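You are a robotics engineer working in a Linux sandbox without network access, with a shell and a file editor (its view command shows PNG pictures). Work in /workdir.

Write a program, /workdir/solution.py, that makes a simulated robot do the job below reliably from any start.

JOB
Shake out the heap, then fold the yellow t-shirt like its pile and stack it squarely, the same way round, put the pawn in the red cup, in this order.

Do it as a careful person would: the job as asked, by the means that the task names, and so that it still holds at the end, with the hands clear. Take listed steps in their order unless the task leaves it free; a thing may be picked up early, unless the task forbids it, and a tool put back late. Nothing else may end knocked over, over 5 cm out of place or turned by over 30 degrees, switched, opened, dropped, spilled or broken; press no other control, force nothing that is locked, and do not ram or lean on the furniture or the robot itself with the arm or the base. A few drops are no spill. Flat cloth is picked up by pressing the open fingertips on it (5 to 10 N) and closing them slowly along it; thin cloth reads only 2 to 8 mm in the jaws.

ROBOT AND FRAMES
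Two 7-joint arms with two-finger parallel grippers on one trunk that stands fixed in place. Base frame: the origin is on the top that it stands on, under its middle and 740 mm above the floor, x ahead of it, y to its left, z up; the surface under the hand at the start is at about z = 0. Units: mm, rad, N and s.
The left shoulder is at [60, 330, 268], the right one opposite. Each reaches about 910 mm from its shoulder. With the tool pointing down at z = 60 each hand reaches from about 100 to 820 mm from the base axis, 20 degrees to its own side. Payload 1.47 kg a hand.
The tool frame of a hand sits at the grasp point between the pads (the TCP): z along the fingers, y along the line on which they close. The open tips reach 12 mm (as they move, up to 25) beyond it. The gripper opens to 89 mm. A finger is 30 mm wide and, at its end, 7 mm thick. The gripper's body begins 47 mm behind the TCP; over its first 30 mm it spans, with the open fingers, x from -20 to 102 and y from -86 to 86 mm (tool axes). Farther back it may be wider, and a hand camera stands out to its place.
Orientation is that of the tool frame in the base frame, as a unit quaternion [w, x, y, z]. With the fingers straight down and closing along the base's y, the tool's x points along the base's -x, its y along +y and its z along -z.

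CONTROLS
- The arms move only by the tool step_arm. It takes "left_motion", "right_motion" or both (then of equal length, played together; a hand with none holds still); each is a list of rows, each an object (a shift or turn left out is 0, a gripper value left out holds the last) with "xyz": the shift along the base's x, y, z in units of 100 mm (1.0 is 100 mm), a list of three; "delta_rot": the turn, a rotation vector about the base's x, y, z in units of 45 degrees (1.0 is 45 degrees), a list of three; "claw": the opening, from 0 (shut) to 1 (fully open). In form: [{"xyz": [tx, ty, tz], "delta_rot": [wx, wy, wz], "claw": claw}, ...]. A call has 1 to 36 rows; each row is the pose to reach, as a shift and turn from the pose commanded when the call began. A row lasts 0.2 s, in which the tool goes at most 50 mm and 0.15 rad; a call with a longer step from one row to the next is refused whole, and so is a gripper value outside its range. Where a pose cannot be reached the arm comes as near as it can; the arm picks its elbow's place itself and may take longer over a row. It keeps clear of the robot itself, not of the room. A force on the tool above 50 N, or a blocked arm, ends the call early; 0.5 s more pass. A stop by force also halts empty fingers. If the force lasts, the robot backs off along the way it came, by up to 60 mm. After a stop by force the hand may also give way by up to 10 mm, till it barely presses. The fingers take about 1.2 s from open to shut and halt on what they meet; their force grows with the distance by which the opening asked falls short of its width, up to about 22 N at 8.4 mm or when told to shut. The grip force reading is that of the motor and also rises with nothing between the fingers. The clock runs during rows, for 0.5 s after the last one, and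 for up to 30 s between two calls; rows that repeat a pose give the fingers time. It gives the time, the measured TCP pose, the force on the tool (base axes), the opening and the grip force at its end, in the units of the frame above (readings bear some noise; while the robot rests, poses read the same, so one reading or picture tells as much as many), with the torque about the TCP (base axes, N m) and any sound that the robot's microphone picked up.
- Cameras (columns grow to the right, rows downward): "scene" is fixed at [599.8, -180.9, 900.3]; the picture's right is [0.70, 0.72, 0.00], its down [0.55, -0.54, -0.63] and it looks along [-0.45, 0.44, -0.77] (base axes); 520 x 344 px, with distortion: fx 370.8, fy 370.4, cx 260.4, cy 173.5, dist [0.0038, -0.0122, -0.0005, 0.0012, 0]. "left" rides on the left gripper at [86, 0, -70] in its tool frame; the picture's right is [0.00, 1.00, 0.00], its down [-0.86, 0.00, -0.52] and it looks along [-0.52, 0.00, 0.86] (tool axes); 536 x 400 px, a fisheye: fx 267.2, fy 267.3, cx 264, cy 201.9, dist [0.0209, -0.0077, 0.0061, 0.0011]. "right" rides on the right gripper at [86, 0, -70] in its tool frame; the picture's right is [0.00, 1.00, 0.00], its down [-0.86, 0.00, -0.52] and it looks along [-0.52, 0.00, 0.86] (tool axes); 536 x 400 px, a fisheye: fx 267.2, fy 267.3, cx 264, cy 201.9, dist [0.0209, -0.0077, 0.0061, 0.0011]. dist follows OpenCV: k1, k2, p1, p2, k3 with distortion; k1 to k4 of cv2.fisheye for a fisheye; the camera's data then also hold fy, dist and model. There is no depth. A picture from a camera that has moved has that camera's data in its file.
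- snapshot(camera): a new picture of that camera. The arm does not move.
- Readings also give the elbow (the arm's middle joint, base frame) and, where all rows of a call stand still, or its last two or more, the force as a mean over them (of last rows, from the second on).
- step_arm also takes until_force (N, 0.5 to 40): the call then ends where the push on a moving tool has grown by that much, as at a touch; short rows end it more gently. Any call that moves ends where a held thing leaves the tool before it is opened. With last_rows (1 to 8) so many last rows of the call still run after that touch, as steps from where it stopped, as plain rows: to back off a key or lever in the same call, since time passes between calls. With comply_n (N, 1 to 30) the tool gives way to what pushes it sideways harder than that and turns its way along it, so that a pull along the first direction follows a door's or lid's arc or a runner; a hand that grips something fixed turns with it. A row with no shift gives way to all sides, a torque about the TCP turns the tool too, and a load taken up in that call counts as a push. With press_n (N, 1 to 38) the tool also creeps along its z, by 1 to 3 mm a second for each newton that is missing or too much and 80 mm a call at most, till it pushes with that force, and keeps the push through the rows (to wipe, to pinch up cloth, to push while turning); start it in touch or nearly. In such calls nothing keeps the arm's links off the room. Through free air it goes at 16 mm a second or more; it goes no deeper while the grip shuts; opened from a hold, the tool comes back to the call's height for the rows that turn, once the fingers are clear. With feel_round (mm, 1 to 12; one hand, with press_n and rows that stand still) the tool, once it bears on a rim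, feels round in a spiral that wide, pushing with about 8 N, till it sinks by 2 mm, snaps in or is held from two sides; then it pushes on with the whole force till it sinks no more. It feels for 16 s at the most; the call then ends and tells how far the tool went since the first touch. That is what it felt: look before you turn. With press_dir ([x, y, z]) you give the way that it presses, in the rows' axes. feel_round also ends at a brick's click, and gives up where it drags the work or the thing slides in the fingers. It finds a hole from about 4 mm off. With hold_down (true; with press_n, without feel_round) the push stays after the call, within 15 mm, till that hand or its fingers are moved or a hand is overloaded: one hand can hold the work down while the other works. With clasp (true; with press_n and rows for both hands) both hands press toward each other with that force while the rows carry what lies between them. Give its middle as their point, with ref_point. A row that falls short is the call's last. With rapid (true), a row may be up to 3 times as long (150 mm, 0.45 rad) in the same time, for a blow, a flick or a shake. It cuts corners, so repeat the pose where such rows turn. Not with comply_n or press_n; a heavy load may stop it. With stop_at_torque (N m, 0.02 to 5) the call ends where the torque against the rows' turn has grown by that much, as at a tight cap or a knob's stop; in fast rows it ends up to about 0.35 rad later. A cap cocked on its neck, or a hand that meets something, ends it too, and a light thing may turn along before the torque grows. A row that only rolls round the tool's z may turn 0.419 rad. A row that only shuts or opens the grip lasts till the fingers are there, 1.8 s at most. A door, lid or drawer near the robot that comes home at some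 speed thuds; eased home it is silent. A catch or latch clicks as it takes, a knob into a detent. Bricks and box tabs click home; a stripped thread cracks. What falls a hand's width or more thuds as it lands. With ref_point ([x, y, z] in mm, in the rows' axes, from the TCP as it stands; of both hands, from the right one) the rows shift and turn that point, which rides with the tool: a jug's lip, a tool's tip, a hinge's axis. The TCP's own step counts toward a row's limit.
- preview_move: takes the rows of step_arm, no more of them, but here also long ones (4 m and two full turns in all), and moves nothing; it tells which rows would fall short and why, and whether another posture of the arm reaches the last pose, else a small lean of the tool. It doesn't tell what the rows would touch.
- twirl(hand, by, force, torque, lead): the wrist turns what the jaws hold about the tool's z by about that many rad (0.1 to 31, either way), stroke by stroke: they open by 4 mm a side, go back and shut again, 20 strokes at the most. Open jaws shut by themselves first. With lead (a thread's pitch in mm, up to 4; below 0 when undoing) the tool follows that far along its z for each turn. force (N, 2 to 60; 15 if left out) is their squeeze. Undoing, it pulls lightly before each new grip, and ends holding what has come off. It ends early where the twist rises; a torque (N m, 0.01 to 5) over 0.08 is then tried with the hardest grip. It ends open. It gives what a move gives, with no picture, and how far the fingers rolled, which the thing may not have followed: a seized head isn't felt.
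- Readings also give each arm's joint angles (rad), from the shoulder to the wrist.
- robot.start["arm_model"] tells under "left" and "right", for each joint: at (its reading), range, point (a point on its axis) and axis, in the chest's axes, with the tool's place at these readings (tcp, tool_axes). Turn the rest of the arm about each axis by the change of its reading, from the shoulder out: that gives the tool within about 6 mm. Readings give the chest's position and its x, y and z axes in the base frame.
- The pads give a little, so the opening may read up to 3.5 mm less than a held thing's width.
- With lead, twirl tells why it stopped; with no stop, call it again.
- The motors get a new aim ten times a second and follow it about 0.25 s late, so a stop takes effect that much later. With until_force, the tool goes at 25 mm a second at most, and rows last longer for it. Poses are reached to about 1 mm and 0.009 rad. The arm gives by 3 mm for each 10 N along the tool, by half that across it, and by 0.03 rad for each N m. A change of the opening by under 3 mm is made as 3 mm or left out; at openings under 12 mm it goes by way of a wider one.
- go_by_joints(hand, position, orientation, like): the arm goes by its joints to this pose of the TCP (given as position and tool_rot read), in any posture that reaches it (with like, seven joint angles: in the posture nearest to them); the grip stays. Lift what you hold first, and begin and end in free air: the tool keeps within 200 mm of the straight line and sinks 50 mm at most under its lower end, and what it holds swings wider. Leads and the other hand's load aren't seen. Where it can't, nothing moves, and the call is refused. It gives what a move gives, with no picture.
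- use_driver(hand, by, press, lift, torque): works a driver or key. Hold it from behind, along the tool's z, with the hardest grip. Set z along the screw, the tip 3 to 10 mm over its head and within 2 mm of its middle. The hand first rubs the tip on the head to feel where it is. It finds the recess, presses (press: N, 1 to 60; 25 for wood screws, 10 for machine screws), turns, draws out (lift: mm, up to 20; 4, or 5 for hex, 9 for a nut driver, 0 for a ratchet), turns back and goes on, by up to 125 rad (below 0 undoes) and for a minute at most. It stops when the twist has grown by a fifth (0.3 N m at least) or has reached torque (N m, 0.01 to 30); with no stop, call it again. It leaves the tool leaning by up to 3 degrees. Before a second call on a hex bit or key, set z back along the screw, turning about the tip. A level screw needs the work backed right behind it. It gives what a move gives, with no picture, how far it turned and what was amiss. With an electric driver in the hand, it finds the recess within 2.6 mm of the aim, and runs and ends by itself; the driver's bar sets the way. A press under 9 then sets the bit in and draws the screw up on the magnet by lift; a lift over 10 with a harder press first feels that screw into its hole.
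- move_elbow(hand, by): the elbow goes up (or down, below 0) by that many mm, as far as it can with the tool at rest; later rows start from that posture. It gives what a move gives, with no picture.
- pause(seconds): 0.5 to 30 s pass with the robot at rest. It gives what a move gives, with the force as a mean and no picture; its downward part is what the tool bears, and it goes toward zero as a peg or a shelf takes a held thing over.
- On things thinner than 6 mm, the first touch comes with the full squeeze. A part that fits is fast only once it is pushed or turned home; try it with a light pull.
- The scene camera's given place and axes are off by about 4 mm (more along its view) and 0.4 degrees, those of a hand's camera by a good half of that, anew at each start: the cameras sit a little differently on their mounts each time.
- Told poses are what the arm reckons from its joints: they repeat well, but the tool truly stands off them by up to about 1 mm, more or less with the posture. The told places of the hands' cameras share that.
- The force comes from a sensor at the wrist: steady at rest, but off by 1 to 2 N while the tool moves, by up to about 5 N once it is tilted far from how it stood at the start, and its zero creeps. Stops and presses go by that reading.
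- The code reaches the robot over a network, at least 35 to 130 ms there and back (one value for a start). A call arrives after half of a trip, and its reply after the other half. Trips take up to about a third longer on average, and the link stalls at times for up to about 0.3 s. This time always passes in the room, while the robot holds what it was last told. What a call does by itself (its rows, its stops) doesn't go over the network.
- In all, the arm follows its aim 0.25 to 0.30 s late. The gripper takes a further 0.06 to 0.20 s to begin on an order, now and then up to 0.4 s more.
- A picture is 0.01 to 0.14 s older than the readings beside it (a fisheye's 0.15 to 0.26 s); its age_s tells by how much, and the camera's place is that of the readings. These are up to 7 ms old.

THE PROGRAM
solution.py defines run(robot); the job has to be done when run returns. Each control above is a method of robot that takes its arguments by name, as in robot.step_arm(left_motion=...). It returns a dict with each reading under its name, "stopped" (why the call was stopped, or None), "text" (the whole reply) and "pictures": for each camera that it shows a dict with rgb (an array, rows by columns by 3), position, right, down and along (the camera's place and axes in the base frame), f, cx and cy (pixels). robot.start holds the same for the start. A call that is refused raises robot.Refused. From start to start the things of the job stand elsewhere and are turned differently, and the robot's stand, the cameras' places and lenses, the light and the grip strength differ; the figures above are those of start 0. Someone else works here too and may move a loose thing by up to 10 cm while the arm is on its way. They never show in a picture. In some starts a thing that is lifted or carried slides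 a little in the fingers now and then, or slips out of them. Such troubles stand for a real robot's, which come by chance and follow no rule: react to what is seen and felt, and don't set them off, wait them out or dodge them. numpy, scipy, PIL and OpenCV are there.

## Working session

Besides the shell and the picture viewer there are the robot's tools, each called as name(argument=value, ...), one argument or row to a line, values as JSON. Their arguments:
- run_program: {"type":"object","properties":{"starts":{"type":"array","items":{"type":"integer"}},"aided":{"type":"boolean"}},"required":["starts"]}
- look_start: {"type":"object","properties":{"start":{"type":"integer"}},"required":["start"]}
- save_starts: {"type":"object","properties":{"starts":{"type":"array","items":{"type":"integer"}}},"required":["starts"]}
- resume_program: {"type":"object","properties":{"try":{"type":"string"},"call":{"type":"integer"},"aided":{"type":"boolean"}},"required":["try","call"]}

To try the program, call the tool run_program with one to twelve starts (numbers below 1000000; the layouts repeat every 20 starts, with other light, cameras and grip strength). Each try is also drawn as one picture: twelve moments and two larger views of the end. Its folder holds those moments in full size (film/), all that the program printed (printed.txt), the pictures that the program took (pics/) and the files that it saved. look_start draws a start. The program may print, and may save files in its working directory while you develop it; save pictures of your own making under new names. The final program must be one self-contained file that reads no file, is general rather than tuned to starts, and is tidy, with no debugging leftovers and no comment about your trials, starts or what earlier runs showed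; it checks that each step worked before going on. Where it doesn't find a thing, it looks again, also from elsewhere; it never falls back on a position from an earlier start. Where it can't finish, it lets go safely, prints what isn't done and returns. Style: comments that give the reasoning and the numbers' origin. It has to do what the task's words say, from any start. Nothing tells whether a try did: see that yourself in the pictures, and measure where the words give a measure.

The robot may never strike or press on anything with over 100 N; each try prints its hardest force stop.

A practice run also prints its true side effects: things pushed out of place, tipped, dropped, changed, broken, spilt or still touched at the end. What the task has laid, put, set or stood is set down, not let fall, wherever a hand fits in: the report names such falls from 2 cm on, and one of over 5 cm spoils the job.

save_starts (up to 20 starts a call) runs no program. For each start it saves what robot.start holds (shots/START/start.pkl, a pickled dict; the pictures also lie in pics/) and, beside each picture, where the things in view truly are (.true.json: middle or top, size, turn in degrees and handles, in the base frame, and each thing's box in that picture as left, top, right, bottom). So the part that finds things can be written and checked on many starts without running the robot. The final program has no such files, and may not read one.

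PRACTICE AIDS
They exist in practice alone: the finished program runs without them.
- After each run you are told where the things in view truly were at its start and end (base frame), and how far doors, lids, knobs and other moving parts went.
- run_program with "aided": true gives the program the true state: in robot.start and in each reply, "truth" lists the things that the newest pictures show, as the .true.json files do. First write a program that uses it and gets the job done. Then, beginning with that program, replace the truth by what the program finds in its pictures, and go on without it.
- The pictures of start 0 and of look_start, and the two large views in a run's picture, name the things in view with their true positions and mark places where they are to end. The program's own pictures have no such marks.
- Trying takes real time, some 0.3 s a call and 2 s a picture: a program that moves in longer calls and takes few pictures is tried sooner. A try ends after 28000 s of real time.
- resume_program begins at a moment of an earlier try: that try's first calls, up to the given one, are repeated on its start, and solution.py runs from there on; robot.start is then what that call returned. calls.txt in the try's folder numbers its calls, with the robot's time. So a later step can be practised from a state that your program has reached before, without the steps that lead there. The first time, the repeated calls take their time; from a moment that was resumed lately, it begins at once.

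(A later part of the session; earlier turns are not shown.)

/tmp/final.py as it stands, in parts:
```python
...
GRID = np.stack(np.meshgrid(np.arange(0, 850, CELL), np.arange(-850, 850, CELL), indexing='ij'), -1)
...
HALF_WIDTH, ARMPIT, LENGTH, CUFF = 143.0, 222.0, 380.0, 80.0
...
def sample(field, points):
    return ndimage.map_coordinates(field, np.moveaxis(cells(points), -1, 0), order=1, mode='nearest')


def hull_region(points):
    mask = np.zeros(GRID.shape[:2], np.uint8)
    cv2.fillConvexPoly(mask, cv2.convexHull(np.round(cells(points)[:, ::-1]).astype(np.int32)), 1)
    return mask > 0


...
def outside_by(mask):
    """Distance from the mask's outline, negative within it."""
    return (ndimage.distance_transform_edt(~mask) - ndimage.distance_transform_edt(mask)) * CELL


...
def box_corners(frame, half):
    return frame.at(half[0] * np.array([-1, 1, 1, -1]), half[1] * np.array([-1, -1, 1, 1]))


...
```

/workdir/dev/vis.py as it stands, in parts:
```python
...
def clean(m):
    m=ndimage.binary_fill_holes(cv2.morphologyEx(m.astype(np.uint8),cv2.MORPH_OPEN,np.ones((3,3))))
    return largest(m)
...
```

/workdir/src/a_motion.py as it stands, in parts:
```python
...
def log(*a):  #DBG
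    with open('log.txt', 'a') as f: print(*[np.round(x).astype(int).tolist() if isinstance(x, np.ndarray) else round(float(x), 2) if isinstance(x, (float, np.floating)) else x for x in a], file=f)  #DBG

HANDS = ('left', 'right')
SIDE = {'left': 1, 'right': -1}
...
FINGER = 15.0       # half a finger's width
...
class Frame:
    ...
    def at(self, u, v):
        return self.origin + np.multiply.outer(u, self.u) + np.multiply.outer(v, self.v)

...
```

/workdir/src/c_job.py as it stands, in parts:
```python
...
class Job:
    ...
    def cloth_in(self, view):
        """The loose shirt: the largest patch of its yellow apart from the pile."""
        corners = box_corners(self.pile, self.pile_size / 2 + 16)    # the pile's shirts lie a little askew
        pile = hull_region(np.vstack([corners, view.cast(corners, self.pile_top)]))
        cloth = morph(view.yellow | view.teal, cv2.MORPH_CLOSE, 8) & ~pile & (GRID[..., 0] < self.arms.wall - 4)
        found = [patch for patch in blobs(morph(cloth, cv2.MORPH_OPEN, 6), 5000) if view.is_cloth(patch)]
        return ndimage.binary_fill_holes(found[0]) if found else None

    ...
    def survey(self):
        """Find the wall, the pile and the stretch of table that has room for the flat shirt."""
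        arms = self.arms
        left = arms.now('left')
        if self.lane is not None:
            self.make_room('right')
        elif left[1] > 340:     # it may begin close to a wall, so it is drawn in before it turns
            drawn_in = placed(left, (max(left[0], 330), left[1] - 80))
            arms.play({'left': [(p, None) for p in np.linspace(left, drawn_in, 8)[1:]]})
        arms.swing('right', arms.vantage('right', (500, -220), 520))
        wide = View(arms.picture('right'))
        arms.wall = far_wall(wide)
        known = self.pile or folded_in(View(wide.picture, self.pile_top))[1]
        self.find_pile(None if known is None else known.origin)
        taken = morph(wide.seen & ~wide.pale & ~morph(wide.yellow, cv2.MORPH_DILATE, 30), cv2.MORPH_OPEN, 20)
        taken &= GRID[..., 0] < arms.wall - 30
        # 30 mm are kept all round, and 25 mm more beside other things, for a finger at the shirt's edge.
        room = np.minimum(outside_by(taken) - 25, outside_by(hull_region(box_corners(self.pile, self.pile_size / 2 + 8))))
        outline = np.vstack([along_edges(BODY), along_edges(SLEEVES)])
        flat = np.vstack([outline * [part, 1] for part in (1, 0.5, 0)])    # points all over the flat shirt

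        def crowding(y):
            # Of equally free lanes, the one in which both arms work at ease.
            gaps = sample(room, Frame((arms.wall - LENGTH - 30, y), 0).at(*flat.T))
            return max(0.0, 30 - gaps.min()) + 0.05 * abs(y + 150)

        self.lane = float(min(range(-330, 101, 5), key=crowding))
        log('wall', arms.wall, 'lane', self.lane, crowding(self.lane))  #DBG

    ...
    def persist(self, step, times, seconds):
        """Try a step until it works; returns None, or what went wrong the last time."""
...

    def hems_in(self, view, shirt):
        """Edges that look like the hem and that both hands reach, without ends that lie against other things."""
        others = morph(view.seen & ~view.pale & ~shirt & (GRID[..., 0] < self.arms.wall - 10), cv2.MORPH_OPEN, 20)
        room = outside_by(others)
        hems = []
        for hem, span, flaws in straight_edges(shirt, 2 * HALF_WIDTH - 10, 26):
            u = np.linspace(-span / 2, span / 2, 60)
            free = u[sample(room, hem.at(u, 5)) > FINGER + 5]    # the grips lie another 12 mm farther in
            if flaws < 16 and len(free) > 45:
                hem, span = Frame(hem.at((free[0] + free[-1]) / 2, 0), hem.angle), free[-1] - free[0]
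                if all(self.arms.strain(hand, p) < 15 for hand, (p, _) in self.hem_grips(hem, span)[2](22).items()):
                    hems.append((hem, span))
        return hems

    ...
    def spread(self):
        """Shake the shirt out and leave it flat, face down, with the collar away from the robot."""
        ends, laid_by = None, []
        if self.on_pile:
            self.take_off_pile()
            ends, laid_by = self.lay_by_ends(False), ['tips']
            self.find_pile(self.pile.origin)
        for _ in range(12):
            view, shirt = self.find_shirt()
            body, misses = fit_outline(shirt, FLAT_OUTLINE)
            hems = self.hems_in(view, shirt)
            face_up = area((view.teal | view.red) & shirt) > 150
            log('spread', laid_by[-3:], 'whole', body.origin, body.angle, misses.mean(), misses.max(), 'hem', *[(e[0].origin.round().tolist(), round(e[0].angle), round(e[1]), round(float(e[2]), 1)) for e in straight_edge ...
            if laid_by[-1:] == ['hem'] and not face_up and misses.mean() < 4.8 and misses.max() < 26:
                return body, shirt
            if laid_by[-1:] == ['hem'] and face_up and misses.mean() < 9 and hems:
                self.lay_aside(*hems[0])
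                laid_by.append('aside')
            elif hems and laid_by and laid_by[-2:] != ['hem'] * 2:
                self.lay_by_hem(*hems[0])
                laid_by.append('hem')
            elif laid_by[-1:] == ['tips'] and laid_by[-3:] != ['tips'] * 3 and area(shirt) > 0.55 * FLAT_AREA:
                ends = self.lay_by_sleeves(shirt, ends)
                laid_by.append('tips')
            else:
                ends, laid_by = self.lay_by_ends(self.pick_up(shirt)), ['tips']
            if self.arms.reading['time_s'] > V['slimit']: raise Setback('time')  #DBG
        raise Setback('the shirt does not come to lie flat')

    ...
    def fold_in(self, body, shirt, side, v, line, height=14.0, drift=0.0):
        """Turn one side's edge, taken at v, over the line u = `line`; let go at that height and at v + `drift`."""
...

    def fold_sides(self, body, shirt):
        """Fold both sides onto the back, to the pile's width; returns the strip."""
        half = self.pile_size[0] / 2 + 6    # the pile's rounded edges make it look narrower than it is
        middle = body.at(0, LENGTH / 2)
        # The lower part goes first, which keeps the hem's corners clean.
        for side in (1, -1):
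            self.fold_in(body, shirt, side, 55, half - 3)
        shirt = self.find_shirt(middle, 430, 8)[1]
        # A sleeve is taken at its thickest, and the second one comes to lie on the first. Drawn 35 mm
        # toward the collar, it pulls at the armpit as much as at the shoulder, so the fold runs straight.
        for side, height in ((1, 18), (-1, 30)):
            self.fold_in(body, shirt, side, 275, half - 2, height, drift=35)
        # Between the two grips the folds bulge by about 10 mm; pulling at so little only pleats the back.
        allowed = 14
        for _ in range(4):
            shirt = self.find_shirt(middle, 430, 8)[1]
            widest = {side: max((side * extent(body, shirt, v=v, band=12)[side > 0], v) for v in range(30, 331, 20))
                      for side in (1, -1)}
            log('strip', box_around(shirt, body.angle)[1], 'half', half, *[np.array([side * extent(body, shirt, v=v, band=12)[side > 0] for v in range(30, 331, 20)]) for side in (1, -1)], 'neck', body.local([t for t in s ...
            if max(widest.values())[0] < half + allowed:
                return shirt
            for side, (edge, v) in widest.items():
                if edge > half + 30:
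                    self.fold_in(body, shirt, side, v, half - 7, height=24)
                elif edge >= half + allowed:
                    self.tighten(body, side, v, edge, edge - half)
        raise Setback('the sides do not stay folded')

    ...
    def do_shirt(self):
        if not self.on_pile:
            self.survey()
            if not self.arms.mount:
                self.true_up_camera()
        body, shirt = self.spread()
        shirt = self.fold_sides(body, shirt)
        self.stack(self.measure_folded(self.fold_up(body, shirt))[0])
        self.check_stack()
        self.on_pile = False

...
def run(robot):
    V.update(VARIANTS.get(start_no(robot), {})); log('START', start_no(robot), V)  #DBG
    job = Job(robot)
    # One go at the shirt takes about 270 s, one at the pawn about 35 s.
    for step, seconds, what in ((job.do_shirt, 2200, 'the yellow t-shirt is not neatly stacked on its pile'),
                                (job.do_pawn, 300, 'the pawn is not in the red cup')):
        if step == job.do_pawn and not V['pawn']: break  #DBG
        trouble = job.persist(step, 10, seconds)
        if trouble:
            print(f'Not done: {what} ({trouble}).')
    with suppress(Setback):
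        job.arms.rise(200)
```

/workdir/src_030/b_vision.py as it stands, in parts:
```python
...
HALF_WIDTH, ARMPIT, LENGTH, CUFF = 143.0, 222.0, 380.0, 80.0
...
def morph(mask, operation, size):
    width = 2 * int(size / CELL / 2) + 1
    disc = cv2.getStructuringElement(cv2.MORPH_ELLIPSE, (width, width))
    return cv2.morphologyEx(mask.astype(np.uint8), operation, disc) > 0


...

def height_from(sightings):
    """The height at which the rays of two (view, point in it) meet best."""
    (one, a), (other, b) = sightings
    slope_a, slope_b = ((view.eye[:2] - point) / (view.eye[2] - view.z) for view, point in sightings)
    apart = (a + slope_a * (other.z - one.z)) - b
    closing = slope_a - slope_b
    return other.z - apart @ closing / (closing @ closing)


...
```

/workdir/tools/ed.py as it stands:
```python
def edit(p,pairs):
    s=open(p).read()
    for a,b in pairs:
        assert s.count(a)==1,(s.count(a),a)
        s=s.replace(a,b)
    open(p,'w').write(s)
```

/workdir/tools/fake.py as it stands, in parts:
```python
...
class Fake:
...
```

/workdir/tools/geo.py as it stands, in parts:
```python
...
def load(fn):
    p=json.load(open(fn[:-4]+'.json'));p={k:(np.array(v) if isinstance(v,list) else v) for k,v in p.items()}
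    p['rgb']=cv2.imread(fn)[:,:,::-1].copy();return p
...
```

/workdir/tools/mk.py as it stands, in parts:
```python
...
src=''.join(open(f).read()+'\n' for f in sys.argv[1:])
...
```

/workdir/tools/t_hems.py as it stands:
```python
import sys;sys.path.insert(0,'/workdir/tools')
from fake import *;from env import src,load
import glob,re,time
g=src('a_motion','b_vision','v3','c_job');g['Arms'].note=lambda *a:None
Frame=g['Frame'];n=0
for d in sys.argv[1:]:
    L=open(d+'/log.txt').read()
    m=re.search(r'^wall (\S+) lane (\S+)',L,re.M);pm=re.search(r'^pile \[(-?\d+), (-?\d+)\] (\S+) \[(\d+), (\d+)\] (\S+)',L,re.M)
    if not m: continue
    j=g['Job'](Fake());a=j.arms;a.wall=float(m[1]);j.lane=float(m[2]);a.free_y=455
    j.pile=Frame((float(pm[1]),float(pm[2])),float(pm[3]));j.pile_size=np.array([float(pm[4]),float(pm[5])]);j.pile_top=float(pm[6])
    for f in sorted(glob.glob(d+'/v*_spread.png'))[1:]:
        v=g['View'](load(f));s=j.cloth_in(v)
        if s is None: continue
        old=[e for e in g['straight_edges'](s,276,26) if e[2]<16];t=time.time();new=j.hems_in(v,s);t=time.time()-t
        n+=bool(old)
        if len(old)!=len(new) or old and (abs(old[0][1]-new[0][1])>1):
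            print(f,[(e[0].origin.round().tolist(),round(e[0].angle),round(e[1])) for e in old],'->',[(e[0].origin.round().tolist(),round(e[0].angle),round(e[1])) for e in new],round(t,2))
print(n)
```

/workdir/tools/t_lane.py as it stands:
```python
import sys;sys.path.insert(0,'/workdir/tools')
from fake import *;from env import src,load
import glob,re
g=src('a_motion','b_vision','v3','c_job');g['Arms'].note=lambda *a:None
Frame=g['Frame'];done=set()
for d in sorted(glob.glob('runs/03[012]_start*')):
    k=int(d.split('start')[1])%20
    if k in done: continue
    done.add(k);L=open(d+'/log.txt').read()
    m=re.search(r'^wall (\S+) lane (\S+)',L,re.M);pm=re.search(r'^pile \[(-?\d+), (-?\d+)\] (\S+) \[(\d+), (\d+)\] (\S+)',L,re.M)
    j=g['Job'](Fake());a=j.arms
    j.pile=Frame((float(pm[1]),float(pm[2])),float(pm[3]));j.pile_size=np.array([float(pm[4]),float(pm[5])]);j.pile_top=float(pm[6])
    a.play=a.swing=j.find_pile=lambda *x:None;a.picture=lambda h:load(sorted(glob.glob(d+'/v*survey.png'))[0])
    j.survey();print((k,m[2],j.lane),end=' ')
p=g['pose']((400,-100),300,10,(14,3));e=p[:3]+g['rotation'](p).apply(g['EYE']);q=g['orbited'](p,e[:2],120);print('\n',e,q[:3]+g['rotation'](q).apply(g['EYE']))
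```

View /tmp/s.png

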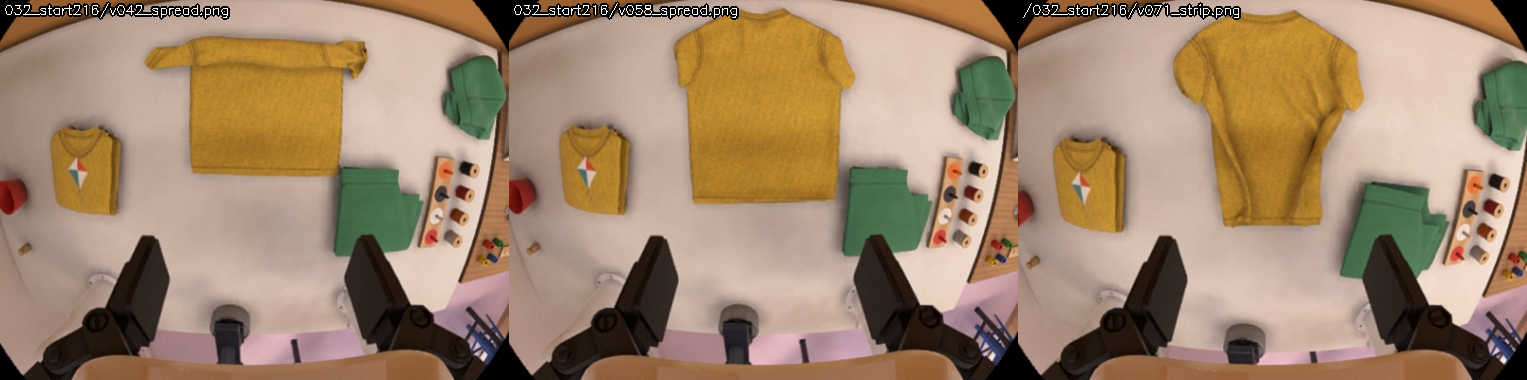

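```bash
cd /workdir && python3 - <<'E'
import sys;sys.path.insert(0,'tools')
from ed import edit
edit('src/c_job.py',[
("""        taken &= GRID[..., 0] < arms.wall - 30
        # 30 mm are kept all round, and 25 mm more beside other things, for a finger at the shirt's edge.
        room = np.minimum(outside_by(taken) - 25, outside_by(hull_region(box_corners(self.pile, self.pile_size / 2 + 8))))
""","""        rooms = [outside_by(taken & (GRID[..., 0] < arms.wall - 30)),
                 outside_by(hull_region(box_corners(self.pile, self.pile_size / 2 + 8)))]
"""),
("""            # Of equally free lanes, the one in which both arms work at ease.
            gaps = sample(room, Frame((arms.wall - LENGTH - 30, y), 0).at(*flat.T))
            return max(0.0, 30 - gaps.min()) + 0.05 * abs(y + 150)
""","""            # A finger at the shirt's edge needs 30 mm, and other people's things get 55 if there is
            # room. Of equally free lanes, the one in which both arms work at ease.
            others, pile = (sample(room, Frame((arms.wall - LENGTH - 30, y), 0).at(*flat.T)).min() for room in rooms)
            return max(0.0, 30 - min(others, pile)) + 0.3 * max(0.0, 55 - others) + 0.05 * abs(y + 150)
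"""),])
E
python3 tools/t_lane.py; python3 tools/sheet.py /tmp/s2.png 3 0.95 $(ls runs/031_start73/v*_survey.png | head -1) $(ls runs/031_start73/v*_spread.png | sed -n 4p) $(ls runs/032_start219/v*_spread.png | tail -1)
```

```text
(11, '-255.0', -255.0) (13, '-310.0', -310.0) (14, '-260.0', -260.0) (15, '-165.0', -165.0) (16, '-55.0', -30.0) (17, '-240.0', -240.0) (18, '-165.0', -165.0) (2, '-175.0', -175.0) (3, '-180.0', -180.0) (4, '-170.0', -170.0) (6, '-55.0', -30.0) (9, '-180.0', -180.0) (0, '-50.0', -25.0) (1, '-185.0', -185.0) (5, '-205.0', -205.0) (7, '-180.0', -180.0) (8, '-215.0', -215.0) (10, '-270.0', -270.0) (12, '-170.0', -170.0) (19, '-300.0', -300.0) 
 [459.23211688 -90.52226027 412.81834416] [459.23211688 -90.52226027 412.81834416]
```

View /tmp/s2.png

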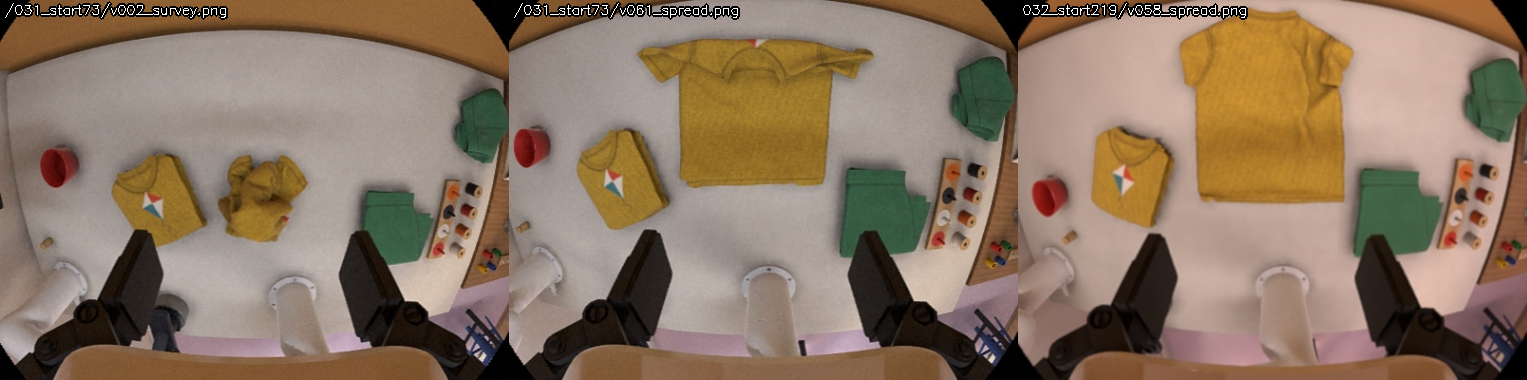

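```bash
cd /workdir && python3 - <<'E'
import sys;sys.path.insert(0,'tools')
from ed import edit
edit('src/c_job.py',[
('''    def hems_in(self, view, shirt):
        """Edges that look like the hem and that both hands reach, without ends that lie against other things."""
        others = morph(view.seen & ~view.pale & ~shirt & (GRID[..., 0] < self.arms.wall - 10), cv2.MORPH_OPEN, 20)
        room = outside_by(others)
''','''    def hems_in(self, shirt, room):
        """Edges that look like the hem and that both hands reach, without ends that lie against other things."""
'''),
("""            hems = self.hems_in(view, shirt)
""","""            room = room_beside(view, shirt, self.arms.wall)
            hems = self.hems_in(shirt, room)
"""),
("""                return body, shirt
""","""                return body, shirt, room
"""),
('''with the collar away from the robot."""
''','''with the collar away from the robot.

        Returns its frame, its outline and the room beside it.
        """
'''),
("def fold_sides(self, body, shirt):","def fold_sides(self, body, shirt, room):"),
("""        # The lower part goes first, which keeps the hem's corners clean.
        for side in (1, -1):
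            self.fold_in(body, shirt, side, 55, half - 3)
""","""        # The lower part goes first, which keeps the hem's corners clean. It is taken as near to the
        # hem as the outer finger, 15 mm beyond the edge, finds room.
        for side in (1, -1):
            free = [v for v in (55, 70, 85) if sample(room, body.at(side * HALF_WIDTH, v + FINGER * np.arange(-1, 2))).min() > 22]
            self.fold_in(body, shirt, side, min(free, default=100), half - 3)
"""),
("""        body, shirt = self.spread()
        shirt = self.fold_sides(body, shirt)
""","""        body, shirt, room = self.spread()
        shirt = self.fold_sides(body, shirt, room)
"""),
("""    job = Job(robot)
""","""    if robot.start['time_s'] > 0: robot.start.setdefault('arm_model', {h: {'point': [[60, 330 * SIDE[h], 0]]} for h in HANDS}); robot.start.setdefault('chest position', [0, 0, 268]); job = Job(robot); job.arms.wall = 678; job.arms.free_y = 455; job.lane = -200; job.pile = Frame((274, 69), 15); job.pile_size = np.array([166, 189]); print(job.persist(job.do_pawn, 3, 300)); return  #DBG
    job = Job(robot)
"""),
])
edit('src/b_vision.py',[
('''def height_from(sightings):''','''def room_beside(view, shirt, wall):
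    """The distance of each place from the nearest thing on the table other than the shirt."""
    return outside_by(morph(view.seen & ~view.pale & ~shirt & (GRID[..., 0] < wall - 10), cv2.MORPH_OPEN, 20))


def height_from(sightings):'''),])
E
sed -i "s/new=j.hems_in(v,s)/new=j.hems_in(s,g['room_beside'](v,s,a.wall))/" tools/t_hems.py
python3 - <<'E'
import sys;sys.path.insert(0,'/workdir/tools')
from fake import *;from env import src,load
import glob,re
g=src('a_motion','b_vision','v3','c_job');Frame=g['Frame']
for d in sorted(glob.glob('/workdir/runs/03[012]_start*')):
    L=open(d+'/log.txt').read()
    m=re.search(r'^wall (\S+) lane (\S+)',L,re.M);pm=re.search(r'^pile \[(-?\d+), (-?\d+)\] (\S+) \[(\d+), (\d+)\] (\S+)',L,re.M)
    j=g['Job'](Fake());j.arms.wall=float(m[1])
    j.pile=Frame((float(pm[1]),float(pm[2])),float(pm[3]));j.pile_size=np.array([float(pm[4]),float(pm[5])]);j.pile_top=float(pm[6])
    n=re.search(r'\[(\d+)\] snap right spread.*\nspread .*\nfold_in',L)
    if not n: continue
    v=g['View'](load(f'{d}/v{int(n[1]):03d}_spread.png'));s=j.cloth_in(v);b=g['fit_outline'](s,g['FLAT_OUTLINE'])[0];room=g['room_beside'](v,s,j.arms.wall)
    r=[[round(g['sample'](room,b.at(side*143,vv+15*np.arange(-1,2))).min()) for vv in (55,70,85,100)] for side in(1,-1)]
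    if min(map(min,r))<35: print(d[-12:],r)
E
cat > src/v3.py <<'E'
V=dict(limit=0,slimit=200,pawn=1)
VARIANTS={}
E
python3 tools/mk.py src/a_motion.py src/b_vision.py src/v3.py src/c_job.py && python3 -c "import solution"
```

```text
/030_start13 [[62, 67, 71, 76], [23, 23, 24, 30]]
/030_start15 [[31, 31, 32, 32], [180, 180, 180, 180]]
/031_start73 [[57, 62, 66, 70], [30, 30, 31, 36]]
032_start215 [[28, 29, 29, 29], [187, 187, 187, 188]]
032_start216 [[140, 137, 133, 132], [27, 27, 29, 36]]
```

run_program(
  starts=[220,226,236,233,239,222,224,229,231,234,235,223],
  aided=true,
)

```text
start 220: the program ran to its end; ended at 236 s after 126 calls; force stops 0; side effects: none; picture: runs/033_start220/film.png
truly, at the start (base frame, mm): yellow t-shirt middle [369.0, 13.0, 35.0], its own corners (two of the hem, then the upper outer ends) [[468.0, 31.0, 2.0], [381.0, 50.0, 2.0], [291.0, 76.0, 6.0], [407.0, -79.0, 1.0]], the middle of its top edge [273.0, -24.0, 8.0], 22% lying open; pawn middle [217.0, 608.0, 23.0], turned -74.0 degrees; red cup middle [342.0, 625.0, 29.0], turned -106.0 degrees; folded yellow t-shirt middle [399.0, 292.0, 30.0], turned -66.0 degrees; folded yellow t-shirt middle [396.0, 287.0, 10.0], turned -69.0 degrees
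truly, at the end (base frame, mm): yellow t-shirt middle [509.0, -25.0, 7.0], its own corners (two of the hem, then the upper outer ends) [[322.0, -79.0, 16.0], [326.0, 25.0, 14.0], [593.0, 15.0, 28.0], [565.0, -147.0, 5.0]], the middle of its top edge [685.0, -8.0, 2.0], 67% lying open; pawn middle [341.0, 625.0, 27.0], turned -87.0 degrees; red cup middle [342.0, 625.0, 29.0], turned -106.0 degrees; folded green shorts middle [296.0, -337.0, 23.0], turned -89.0 degrees; reel holder middle [310.0, -500.0, 22.0], turned 0.0 degrees; folded green shorts middle [283.0, -347.0, 7.0], turned -91.0 degrees; black cord reel middle [402.0, -580.0, 21.0], turned -90.0 degrees; red cord reel middle [341.0, -580.0, 21.0], turned -90.0 degrees; folded yellow t-shirt middle [399.0, 292.0, 30.0], turned -66.0 degrees; orange cord reel middle [279.0, -580.0, 21.0], turned -90.0 degrees; green shorts middle [575.0, -591.0, 22.0], its own corners (two of the hem, then the upper outer ends) [[552.0, -647.0, 2.0], [557.0, -538.0, 1.0], [580.0, -544.0, 15.0], [602.0, -552.0, 1.0]], the middle of its top edge [560.0, -505.0, 24.0], 28% lying open; folded yellow t-shirt middle [396.0, 287.0, 10.0], turned -69.0 degrees; white cord reel middle [218.0, -580.0, 21.0], turned -90.0 degrees
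Not done: the yellow t-shirt is not neatly stacked on its pile (a wall is in the way).

start 226: the program ran to its end; ended at 194 s after 101 calls; force stops 0; side effects: none; picture: runs/033_start226/film.png
truly, at the start (base frame, mm): yellow t-shirt middle [371.0, 7.0, 35.0], its own corners (two of the hem, then the upper outer ends) [[272.0, -11.0, 2.0], [359.0, -30.0, 2.0], [449.0, -56.0, 6.0], [333.0, 99.0, 1.0]], the middle of its top edge [467.0, 44.0, 8.0], 23% lying open; pawn middle [183.0, 604.0, 23.0], turned -109.0 degrees; red cup middle [457.0, 555.0, 29.0], turned -122.0 degrees; folded yellow t-shirt middle [391.0, 278.0, 30.0], turned -68.0 degrees; folded yellow t-shirt middle [387.0, 273.0, 10.0], turned -71.0 degrees
truly, at the end (base frame, mm): yellow t-shirt middle [503.0, -24.0, 7.0], its own corners (two of the hem, then the upper outer ends) [[319.0, -68.0, 21.0], [327.0, 21.0, 23.0], [552.0, 112.0, 1.0], [555.0, -199.0, 2.0]], the middle of its top edge [680.0, -18.0, 2.0], 72% lying open; pawn middle [455.0, 556.0, 27.0], turned -124.0 degrees; red cup middle [457.0, 555.0, 29.0], turned -122.0 degrees; folded yellow t-shirt middle [391.0, 278.0, 30.0], turned -68.0 degrees; folded green shorts middle [296.0, -337.0, 23.0], turned -89.0 degrees; folded yellow t-shirt middle [387.0, 273.0, 10.0], turned -71.0 degrees; reel holder middle [310.0, -500.0, 22.0], turned 0.0 degrees; black cord reel middle [402.0, -580.0, 21.0], turned -90.0 degrees; folded green shorts middle [283.0, -347.0, 7.0], turned -91.0 degrees; red cord reel middle [341.0, -580.0, 21.0], turned -90.0 degrees; orange cord reel middle [279.0, -580.0, 21.0], turned -90.0 degrees; green shorts middle [574.0, -591.0, 22.0], its own corners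 (two of the hem, then the upper outer ends) [[551.0, -647.0, 2.0], [557.0, -539.0, 1.0], [580.0, -544.0, 15.0], [602.0, -552.0, 1.0]], the middle of its top edge [559.0, -505.0, 24.0], 28% lying open; white cord reel middle [217.0, -580.0, 21.0], turned -90.0 degrees
Not done: the yellow t-shirt is not neatly stacked on its pile (a wall is in the way).

start 236: the program ran to its end; ended at 200 s after 106 calls; force stops 0; side effects: none; picture: runs/033_start236/film.png
truly, at the start (base frame, mm): yellow t-shirt middle [371.0, 7.0, 35.0], its own corners (two of the hem, then the upper outer ends) [[272.0, -11.0, 2.0], [359.0, -30.0, 2.0], [449.0, -56.0, 6.0], [333.0, 99.0, 1.0]], the middle of its top edge [467.0, 44.0, 8.0], 23% lying open; pawn middle [173.0, 604.0, 23.0], turned -95.0 degrees; red cup middle [342.0, 578.0, 29.0], turned -69.0 degrees; folded yellow t-shirt middle [396.0, 312.0, 30.0], turned -97.0 degrees; folded yellow t-shirt middle [389.0, 305.0, 10.0], turned -100.0 degrees
truly, at the end (base frame, mm): yellow t-shirt middle [505.0, -43.0, 8.0], its own corners (two of the hem, then the upper outer ends) [[321.0, -50.0, 16.0], [328.0, -1.0, 16.0], [572.0, 10.0, 35.0], [585.0, -177.0, 5.0]], the middle of its top edge [681.0, -22.0, 3.0], 58% lying open; pawn middle [344.0, 577.0, 27.0], turned -95.0 degrees; red cup middle [342.0, 578.0, 29.0], turned -69.0 degrees; folded yellow t-shirt middle [396.0, 312.0, 30.0], turned -97.0 degrees; folded yellow t-shirt middle [389.0, 305.0, 10.0], turned -100.0 degrees; folded green shorts middle [296.0, -337.0, 23.0], turned -89.0 degrees; reel holder middle [310.0, -500.0, 22.0], turned 0.0 degrees; folded green shorts middle [283.0, -347.0, 7.0], turned -91.0 degrees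; black cord reel middle [402.0, -580.0, 21.0], turned -90.0 degrees; red cord reel middle [341.0, -580.0, 21.0], turned -90.0 degrees; orange cord reel middle [279.0, -580.0, 21.0], turned -90.0 degrees; green shorts middle [574.0, -591.0, 22.0], its own corners (two of the hem, then the upper outer ends) [[551.0, -647.0, 2.0], [557.0, -539.0, 1.0], [580.0, -544.0, 15.0], [602.0, -552.0, 1.0]], the middle of its top edge [559.0, -505.0, 24.0], 28% lying open; white cord reel middle [217.0, -580.0, 21.0], turned -90.0 degrees
Not done: the yellow t-shirt is not neatly stacked on its pile (a wall is in the way).

start 233: the program ran to its end; ended at 226 s after 122 calls; force stops 0; side effects: none; picture: runs/033_start233/film.png
truly, at the start (base frame, mm): yellow t-shirt middle [319.0, -237.0, 35.0], its own corners (two of the hem, then the upper outer ends) [[418.0, -219.0, 2.0], [331.0, -200.0, 2.0], [241.0, -174.0, 6.0], [357.0, -329.0, 1.0]], the middle of its top edge [223.0, -274.0, 8.0], 22% lying open; pawn middle [186.0, 369.0, 23.0], turned -70.0 degrees; red cup middle [410.0, 235.0, 29.0], turned -85.0 degrees; folded yellow t-shirt middle [319.0, -10.0, 30.0], turned -64.0 degrees; folded yellow t-shirt middle [316.0, -17.0, 10.0], turned -67.0 degrees
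truly, at the end (base frame, mm): yellow t-shirt middle [453.0, -308.0, 7.0], its own corners (two of the hem, then the upper outer ends) [[282.0, -335.0, 22.0], [281.0, -253.0, 35.0], [515.0, -187.0, 1.0], [534.0, -448.0, 1.0]], the middle of its top edge [629.0, -305.0, 2.0], 71% lying open; pawn middle [414.0, 240.0, 27.0], turned -161.0 degrees; red cup middle [410.0, 235.0, 29.0], turned -85.0 degrees; folded yellow t-shirt middle [319.0, -10.0, 30.0], turned -64.0 degrees; folded yellow t-shirt middle [316.0, -17.0, 10.0], turned -67.0 degrees
Not done: the yellow t-shirt is not neatly stacked on its pile (a wall is in the way).

start 239: the program ran to its end; ended at 198 s after 107 calls; force stops 0; side effects: none; picture: runs/033_start239/film.png
truly, at the start (base frame, mm): yellow t-shirt middle [321.0, -243.0, 35.0], its own corners (two of the hem, then the upper outer ends) [[222.0, -261.0, 2.0], [309.0, -280.0, 2.0], [399.0, -306.0, 6.0], [283.0, -151.0, 1.0]], the middle of its top edge [417.0, -206.0, 8.0], 23% lying open; pawn middle [171.0, 217.0, 23.0], turned -120.0 degrees; red cup middle [288.0, 240.0, 29.0], turned -97.0 degrees; folded yellow t-shirt middle [330.0, -2.0, 30.0], turned -109.0 degrees; folded yellow t-shirt middle [318.0, -8.0, 10.0], turned -112.0 degrees
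truly, at the end (base frame, mm): yellow t-shirt middle [465.0, -313.0, 8.0], its own corners (two of the hem, then the upper outer ends) [[278.0, -342.0, 19.0], [282.0, -259.0, 15.0], [575.0, -234.0, 18.0], [519.0, -458.0, 2.0]], the middle of its top edge [640.0, -289.0, 2.0], 61% lying open; pawn middle [288.0, 240.0, 27.0], turned -135.0 degrees; red cup middle [288.0, 240.0, 29.0], turned -97.0 degrees; folded yellow t-shirt middle [330.0, -2.0, 30.0], turned -109.0 degrees; folded yellow t-shirt middle [318.0, -8.0, 10.0], turned -112.0 degrees
Not done: the yellow t-shirt is not neatly stacked on its pile (a wall is in the way).

start 222: the program ran to its end; ended at 196 s after 99 calls; force stops 0; side effects: none; picture: runs/033_start222/film.png
truly, at the start (base frame, mm): yellow t-shirt middle [321.0, -243.0, 35.0], its own corners (two of the hem, then the upper outer ends) [[222.0, -261.0, 2.0], [309.0, -280.0, 2.0], [399.0, -306.0, 6.0], [283.0, -151.0, 1.0]], the middle of its top edge [417.0, -206.0, 8.0], 23% lying open; pawn middle [201.0, 314.0, 23.0], turned -117.0 degrees; red cup middle [409.0, 218.0, 29.0], turned -91.0 degrees; folded yellow t-shirt middle [230.0, 102.0, 30.0], turned -100.0 degrees; folded yellow t-shirt middle [222.0, 96.0, 10.0], turned -103.0 degrees
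truly, at the end (base frame, mm): yellow t-shirt middle [455.0, -171.0, 8.0], its own corners (two of the hem, then the upper outer ends) [[272.0, -190.0, 24.0], [292.0, -132.0, 15.0], [517.0, -54.0, 1.0], [512.0, -305.0, 8.0]], the middle of its top edge [631.0, -165.0, 2.0], 70% lying open; pawn middle [409.0, 218.0, 27.0], turned 168.0 degrees; red cup middle [409.0, 218.0, 29.0], turned -91.0 degrees; folded yellow t-shirt middle [230.0, 102.0, 30.0], turned -100.0 degrees; folded yellow t-shirt middle [222.0, 96.0, 10.0], turned -103.0 degrees
Not done: the yellow t-shirt is not neatly stacked on its pile (a wall is in the way).

start 224: the program ran to its end; ended at 185 s after 97 calls; force stops 0; side effects: none; picture: runs/033_start224/film.png
truly, at the start (base frame, mm): yellow t-shirt middle [371.0, -193.0, 35.0], its own corners (two of the hem, then the upper outer ends) [[272.0, -211.0, 2.0], [359.0, -230.0, 2.0], [449.0, -256.0, 6.0], [333.0, -101.0, 1.0]], the middle of its top edge [467.0, -156.0, 8.0], 23% lying open; pawn middle [201.0, 392.0, 23.0], turned -56.0 degrees; red cup middle [322.0, 367.0, 29.0], turned -107.0 degrees; folded yellow t-shirt middle [428.0, 140.0, 30.0], turned -105.0 degrees; folded yellow t-shirt middle [418.0, 134.0, 10.0], turned -108.0 degrees
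truly, at the end (base frame, mm): yellow t-shirt middle [506.0, -171.0, 7.0], its own corners (two of the hem, then the upper outer ends) [[314.0, -207.0, 21.0], [343.0, -142.0, 15.0], [566.0, -36.0, 1.0], [600.0, -282.0, 12.0]], the middle of its top edge [682.0, -174.0, 2.0], 70% lying open; pawn middle [325.0, 378.0, 27.0], turned -116.0 degrees; red cup middle [322.0, 367.0, 29.0], turned -107.0 degrees; folded yellow t-shirt middle [428.0, 140.0, 30.0], turned -105.0 degrees; folded yellow t-shirt middle [418.0, 134.0, 10.0], turned -108.0 degrees
Not done: the yellow t-shirt is not neatly stacked on its pile (a wall is in the way).

start 229: the program ran to its end; ended at 190 s after 98 calls; force stops 0; side effects: none; picture: runs/033_start229/film.png
truly, at the start (base frame, mm): yellow t-shirt middle [371.0, -193.0, 35.0], its own corners (two of the hem, then the upper outer ends) [[272.0, -211.0, 2.0], [359.0, -230.0, 2.0], [449.0, -256.0, 6.0], [333.0, -101.0, 1.0]], the middle of its top edge [467.0, -156.0, 8.0], 23% lying open; pawn middle [186.0, 430.0, 23.0], turned -53.0 degrees; red cup middle [319.0, 421.0, 29.0], turned -99.0 degrees; folded yellow t-shirt middle [308.0, 105.0, 30.0], turned -103.0 degrees; folded yellow t-shirt middle [298.0, 99.0, 10.0], turned -106.0 degrees
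truly, at the end (base frame, mm): yellow t-shirt middle [511.0, -178.0, 8.0], its own corners (two of the hem, then the upper outer ends) [[329.0, -211.0, 20.0], [336.0, -146.0, 16.0], [559.0, -51.0, 1.0], [571.0, -310.0, 1.0]], the middle of its top edge [686.0, -169.0, 2.0], 70% lying open; pawn middle [324.0, 425.0, 27.0], turned -113.0 degrees; red cup middle [320.0, 419.0, 29.0], turned -98.0 degrees; folded yellow t-shirt middle [308.0, 105.0, 30.0], turned -103.0 degrees; folded yellow t-shirt middle [298.0, 99.0, 10.0], turned -106.0 degrees
Not done: the yellow t-shirt is not neatly stacked on its pile (a wall is in the way).

start 231: the program ran to its end; ended at 188 s after 99 calls; force stops 0; side effects: none; picture: runs/033_start231/film.png
truly, at the start (base frame, mm): yellow t-shirt middle [321.0, -243.0, 35.0], its own corners (two of the hem, then the upper outer ends) [[222.0, -261.0, 2.0], [309.0, -280.0, 2.0], [399.0, -306.0, 6.0], [283.0, -151.0, 1.0]], the middle of its top edge [417.0, -206.0, 8.0], 23% lying open; pawn middle [194.0, 232.0, 23.0], turned -128.0 degrees; red cup middle [344.0, 313.0, 29.0], turned -59.0 degrees; folded yellow t-shirt middle [316.0, 35.0, 30.0], turned -76.0 degrees; folded yellow t-shirt middle [312.0, 30.0, 10.0], turned -79.0 degrees
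truly, at the end (base frame, mm): yellow t-shirt middle [455.0, -242.0, 8.0], its own corners (two of the hem, then the upper outer ends) [[273.0, -274.0, 19.0], [274.0, -212.0, 15.0], [518.0, -133.0, 1.0], [516.0, -375.0, 9.0]], the middle of its top edge [632.0, -234.0, 2.0], 69% lying open; pawn middle [347.0, 315.0, 27.0], turned -144.0 degrees; red cup middle [344.0, 313.0, 29.0], turned -59.0 degrees; folded yellow t-shirt middle [316.0, 35.0, 30.0], turned -76.0 degrees; folded yellow t-shirt middle [312.0, 30.0, 10.0], turned -79.0 degrees
Not done: the yellow t-shirt is not neatly stacked on its pile (a wall is in the way).

start 234: the program ran to its end; ended at 192 s after 101 calls; force stops 0; side effects: none; picture: runs/033_start234/film.png
truly, at the start (base frame, mm): yellow t-shirt middle [321.0, -243.0, 35.0], its own corners (two of the hem, then the upper outer ends) [[222.0, -261.0, 2.0], [309.0, -280.0, 2.0], [399.0, -306.0, 6.0], [283.0, -151.0, 1.0]], the middle of its top edge [417.0, -206.0, 8.0], 23% lying open; pawn middle [154.0, 262.0, 23.0], turned -61.0 degrees; red cup middle [336.0, 358.0, 29.0], turned -69.0 degrees; folded yellow t-shirt middle [321.0, 35.0, 30.0], turned -70.0 degrees; folded yellow t-shirt middle [317.0, 31.0, 10.0], turned -73.0 degrees
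truly, at the end (base frame, mm): yellow t-shirt middle [456.0, -259.0, 7.0], its own corners (two of the hem, then the upper outer ends) [[275.0, -270.0, 24.0], [283.0, -223.0, 19.0], [544.0, -134.0, 1.0], [533.0, -449.0, 14.0]], the middle of its top edge [634.0, -254.0, 2.0], 72% lying open; pawn middle [331.0, 371.0, 27.0], turned -105.0 degrees; red cup middle [337.0, 358.0, 29.0], turned -68.0 degrees; folded yellow t-shirt middle [321.0, 35.0, 30.0], turned -70.0 degrees; folded yellow t-shirt middle [317.0, 31.0, 10.0], turned -73.0 degrees
Not done: the yellow t-shirt is not neatly stacked on its pile (a wall is in the way).

start 235: the program ran to its end; ended at 181 s after 97 calls; force stops 0; side effects: none; picture: runs/033_start235/film.png
truly, at the start (base frame, mm): yellow t-shirt middle [321.0, -243.0, 35.0], its own corners (two of the hem, then the upper outer ends) [[222.0, -261.0, 2.0], [309.0, -280.0, 2.0], [399.0, -306.0, 6.0], [283.0, -151.0, 1.0]], the middle of its top edge [417.0, -206.0, 8.0], 23% lying open; pawn middle [294.0, 263.0, 23.0], turned -55.0 degrees; red cup middle [340.0, 356.0, 29.0], turned -99.0 degrees; folded yellow t-shirt middle [296.0, 102.0, 30.0], turned -87.0 degrees; folded yellow t-shirt middle [291.0, 95.0, 10.0], turned -90.0 degrees
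truly, at the end (base frame, mm): yellow t-shirt middle [454.0, -166.0, 8.0], its own corners (two of the hem, then the upper outer ends) [[269.0, -200.0, 16.0], [273.0, -119.0, 18.0], [500.0, -33.0, 1.0], [516.0, -313.0, 1.0]], the middle of its top edge [632.0, -159.0, 2.0], 71% lying open; pawn middle [344.0, 363.0, 27.0], turned -70.0 degrees; red cup middle [340.0, 356.0, 29.0], turned -99.0 degrees; folded yellow t-shirt middle [296.0, 102.0, 30.0], turned -87.0 degrees; folded yellow t-shirt middle [291.0, 95.0, 10.0], turned -90.0 degrees
Not done: the yellow t-shirt is not neatly stacked on its pile (a wall is in the way).

start 223: the program ran to its end; ended at 215 s after 116 calls; force stops 0; side effects: none; picture: runs/033_start223/film.png
truly, at the start (base frame, mm): yellow t-shirt middle [369.0, -187.0, 35.0], its own corners (two of the hem, then the upper outer ends) [[468.0, -169.0, 2.0], [381.0, -150.0, 2.0], [291.0, -124.0, 6.0], [407.0, -279.0, 1.0]], the middle of its top edge [273.0, -224.0, 8.0], 22% lying open; pawn middle [210.0, 421.0, 23.0], turned -114.0 degrees; red cup middle [336.0, 450.0, 29.0], turned -84.0 degrees; folded yellow t-shirt middle [402.0, 108.0, 30.0], turned -81.0 degrees; folded yellow t-shirt middle [397.0, 104.0, 10.0], turned -84.0 degrees
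truly, at the end (base frame, mm): yellow t-shirt middle [510.0, -181.0, 7.0], its own corners (two of the hem, then the upper outer ends) [[336.0, -199.0, 13.0], [329.0, -145.0, 15.0], [570.0, -50.0, 1.0], [563.0, -322.0, 1.0]], the middle of its top edge [688.0, -179.0, 2.0], 71% lying open; pawn middle [329.0, 453.0, 27.0], turned -129.0 degrees; red cup middle [336.0, 450.0, 29.0], turned -84.0 degrees; folded green shorts middle [296.0, -537.0, 23.0], turned -89.0 degrees; folded green shorts middle [283.0, -547.0, 7.0], turned -91.0 degrees; folded yellow t-shirt middle [402.0, 108.0, 30.0], turned -81.0 degrees; folded yellow t-shirt middle [397.0, 104.0, 10.0], turned -84.0 degrees
Not done: the yellow t-shirt is not neatly stacked on its pile (a wall is in the way).
```

resume_program(
  try="031_start65",
  call=155,
  aided=true,
)

```text
start 65: the program ran to its end; ended at 332 s after 19 calls; force stops 0; side effects: none; picture: runs/034_start65/film.png
truly, at the start (base frame, mm): yellow t-shirt middle [319.0, -237.0, 35.0], its own corners (two of the hem, then the upper outer ends) [[418.0, -219.0, 2.0], [331.0, -200.0, 2.0], [241.0, -174.0, 6.0], [357.0, -329.0, 1.0]], the middle of its top edge [223.0, -274.0, 8.0], 22% lying open; pawn middle [157.0, 268.0, 23.0], turned -67.0 degrees; red cup middle [321.0, 273.0, 29.0], turned -110.0 degrees; folded yellow t-shirt middle [274.0, 69.0, 30.0], turned -75.0 degrees; folded yellow t-shirt middle [270.0, 64.0, 10.0], turned -78.0 degrees
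truly, at the end (base frame, mm): yellow t-shirt middle [255.0, 68.0, 54.0], its own corners (two of the hem, then the upper outer ends) [[324.0, 98.0, 50.0], [342.0, 59.0, 50.0], [256.0, 37.0, 48.0], [244.0, 115.0, 57.0]], the middle of its top edge [356.0, 78.0, 53.0], 27% lying open; pawn middle [326.0, 278.0, 16.0], turned -30.0 degrees; red cup middle [322.0, 272.0, 29.0], turned -110.0 degrees; folded yellow t-shirt middle [274.0, 69.0, 30.0], turned -75.0 degrees; folded yellow t-shirt middle [270.0, 64.0, 10.0], turned -78.0 degrees
None
```

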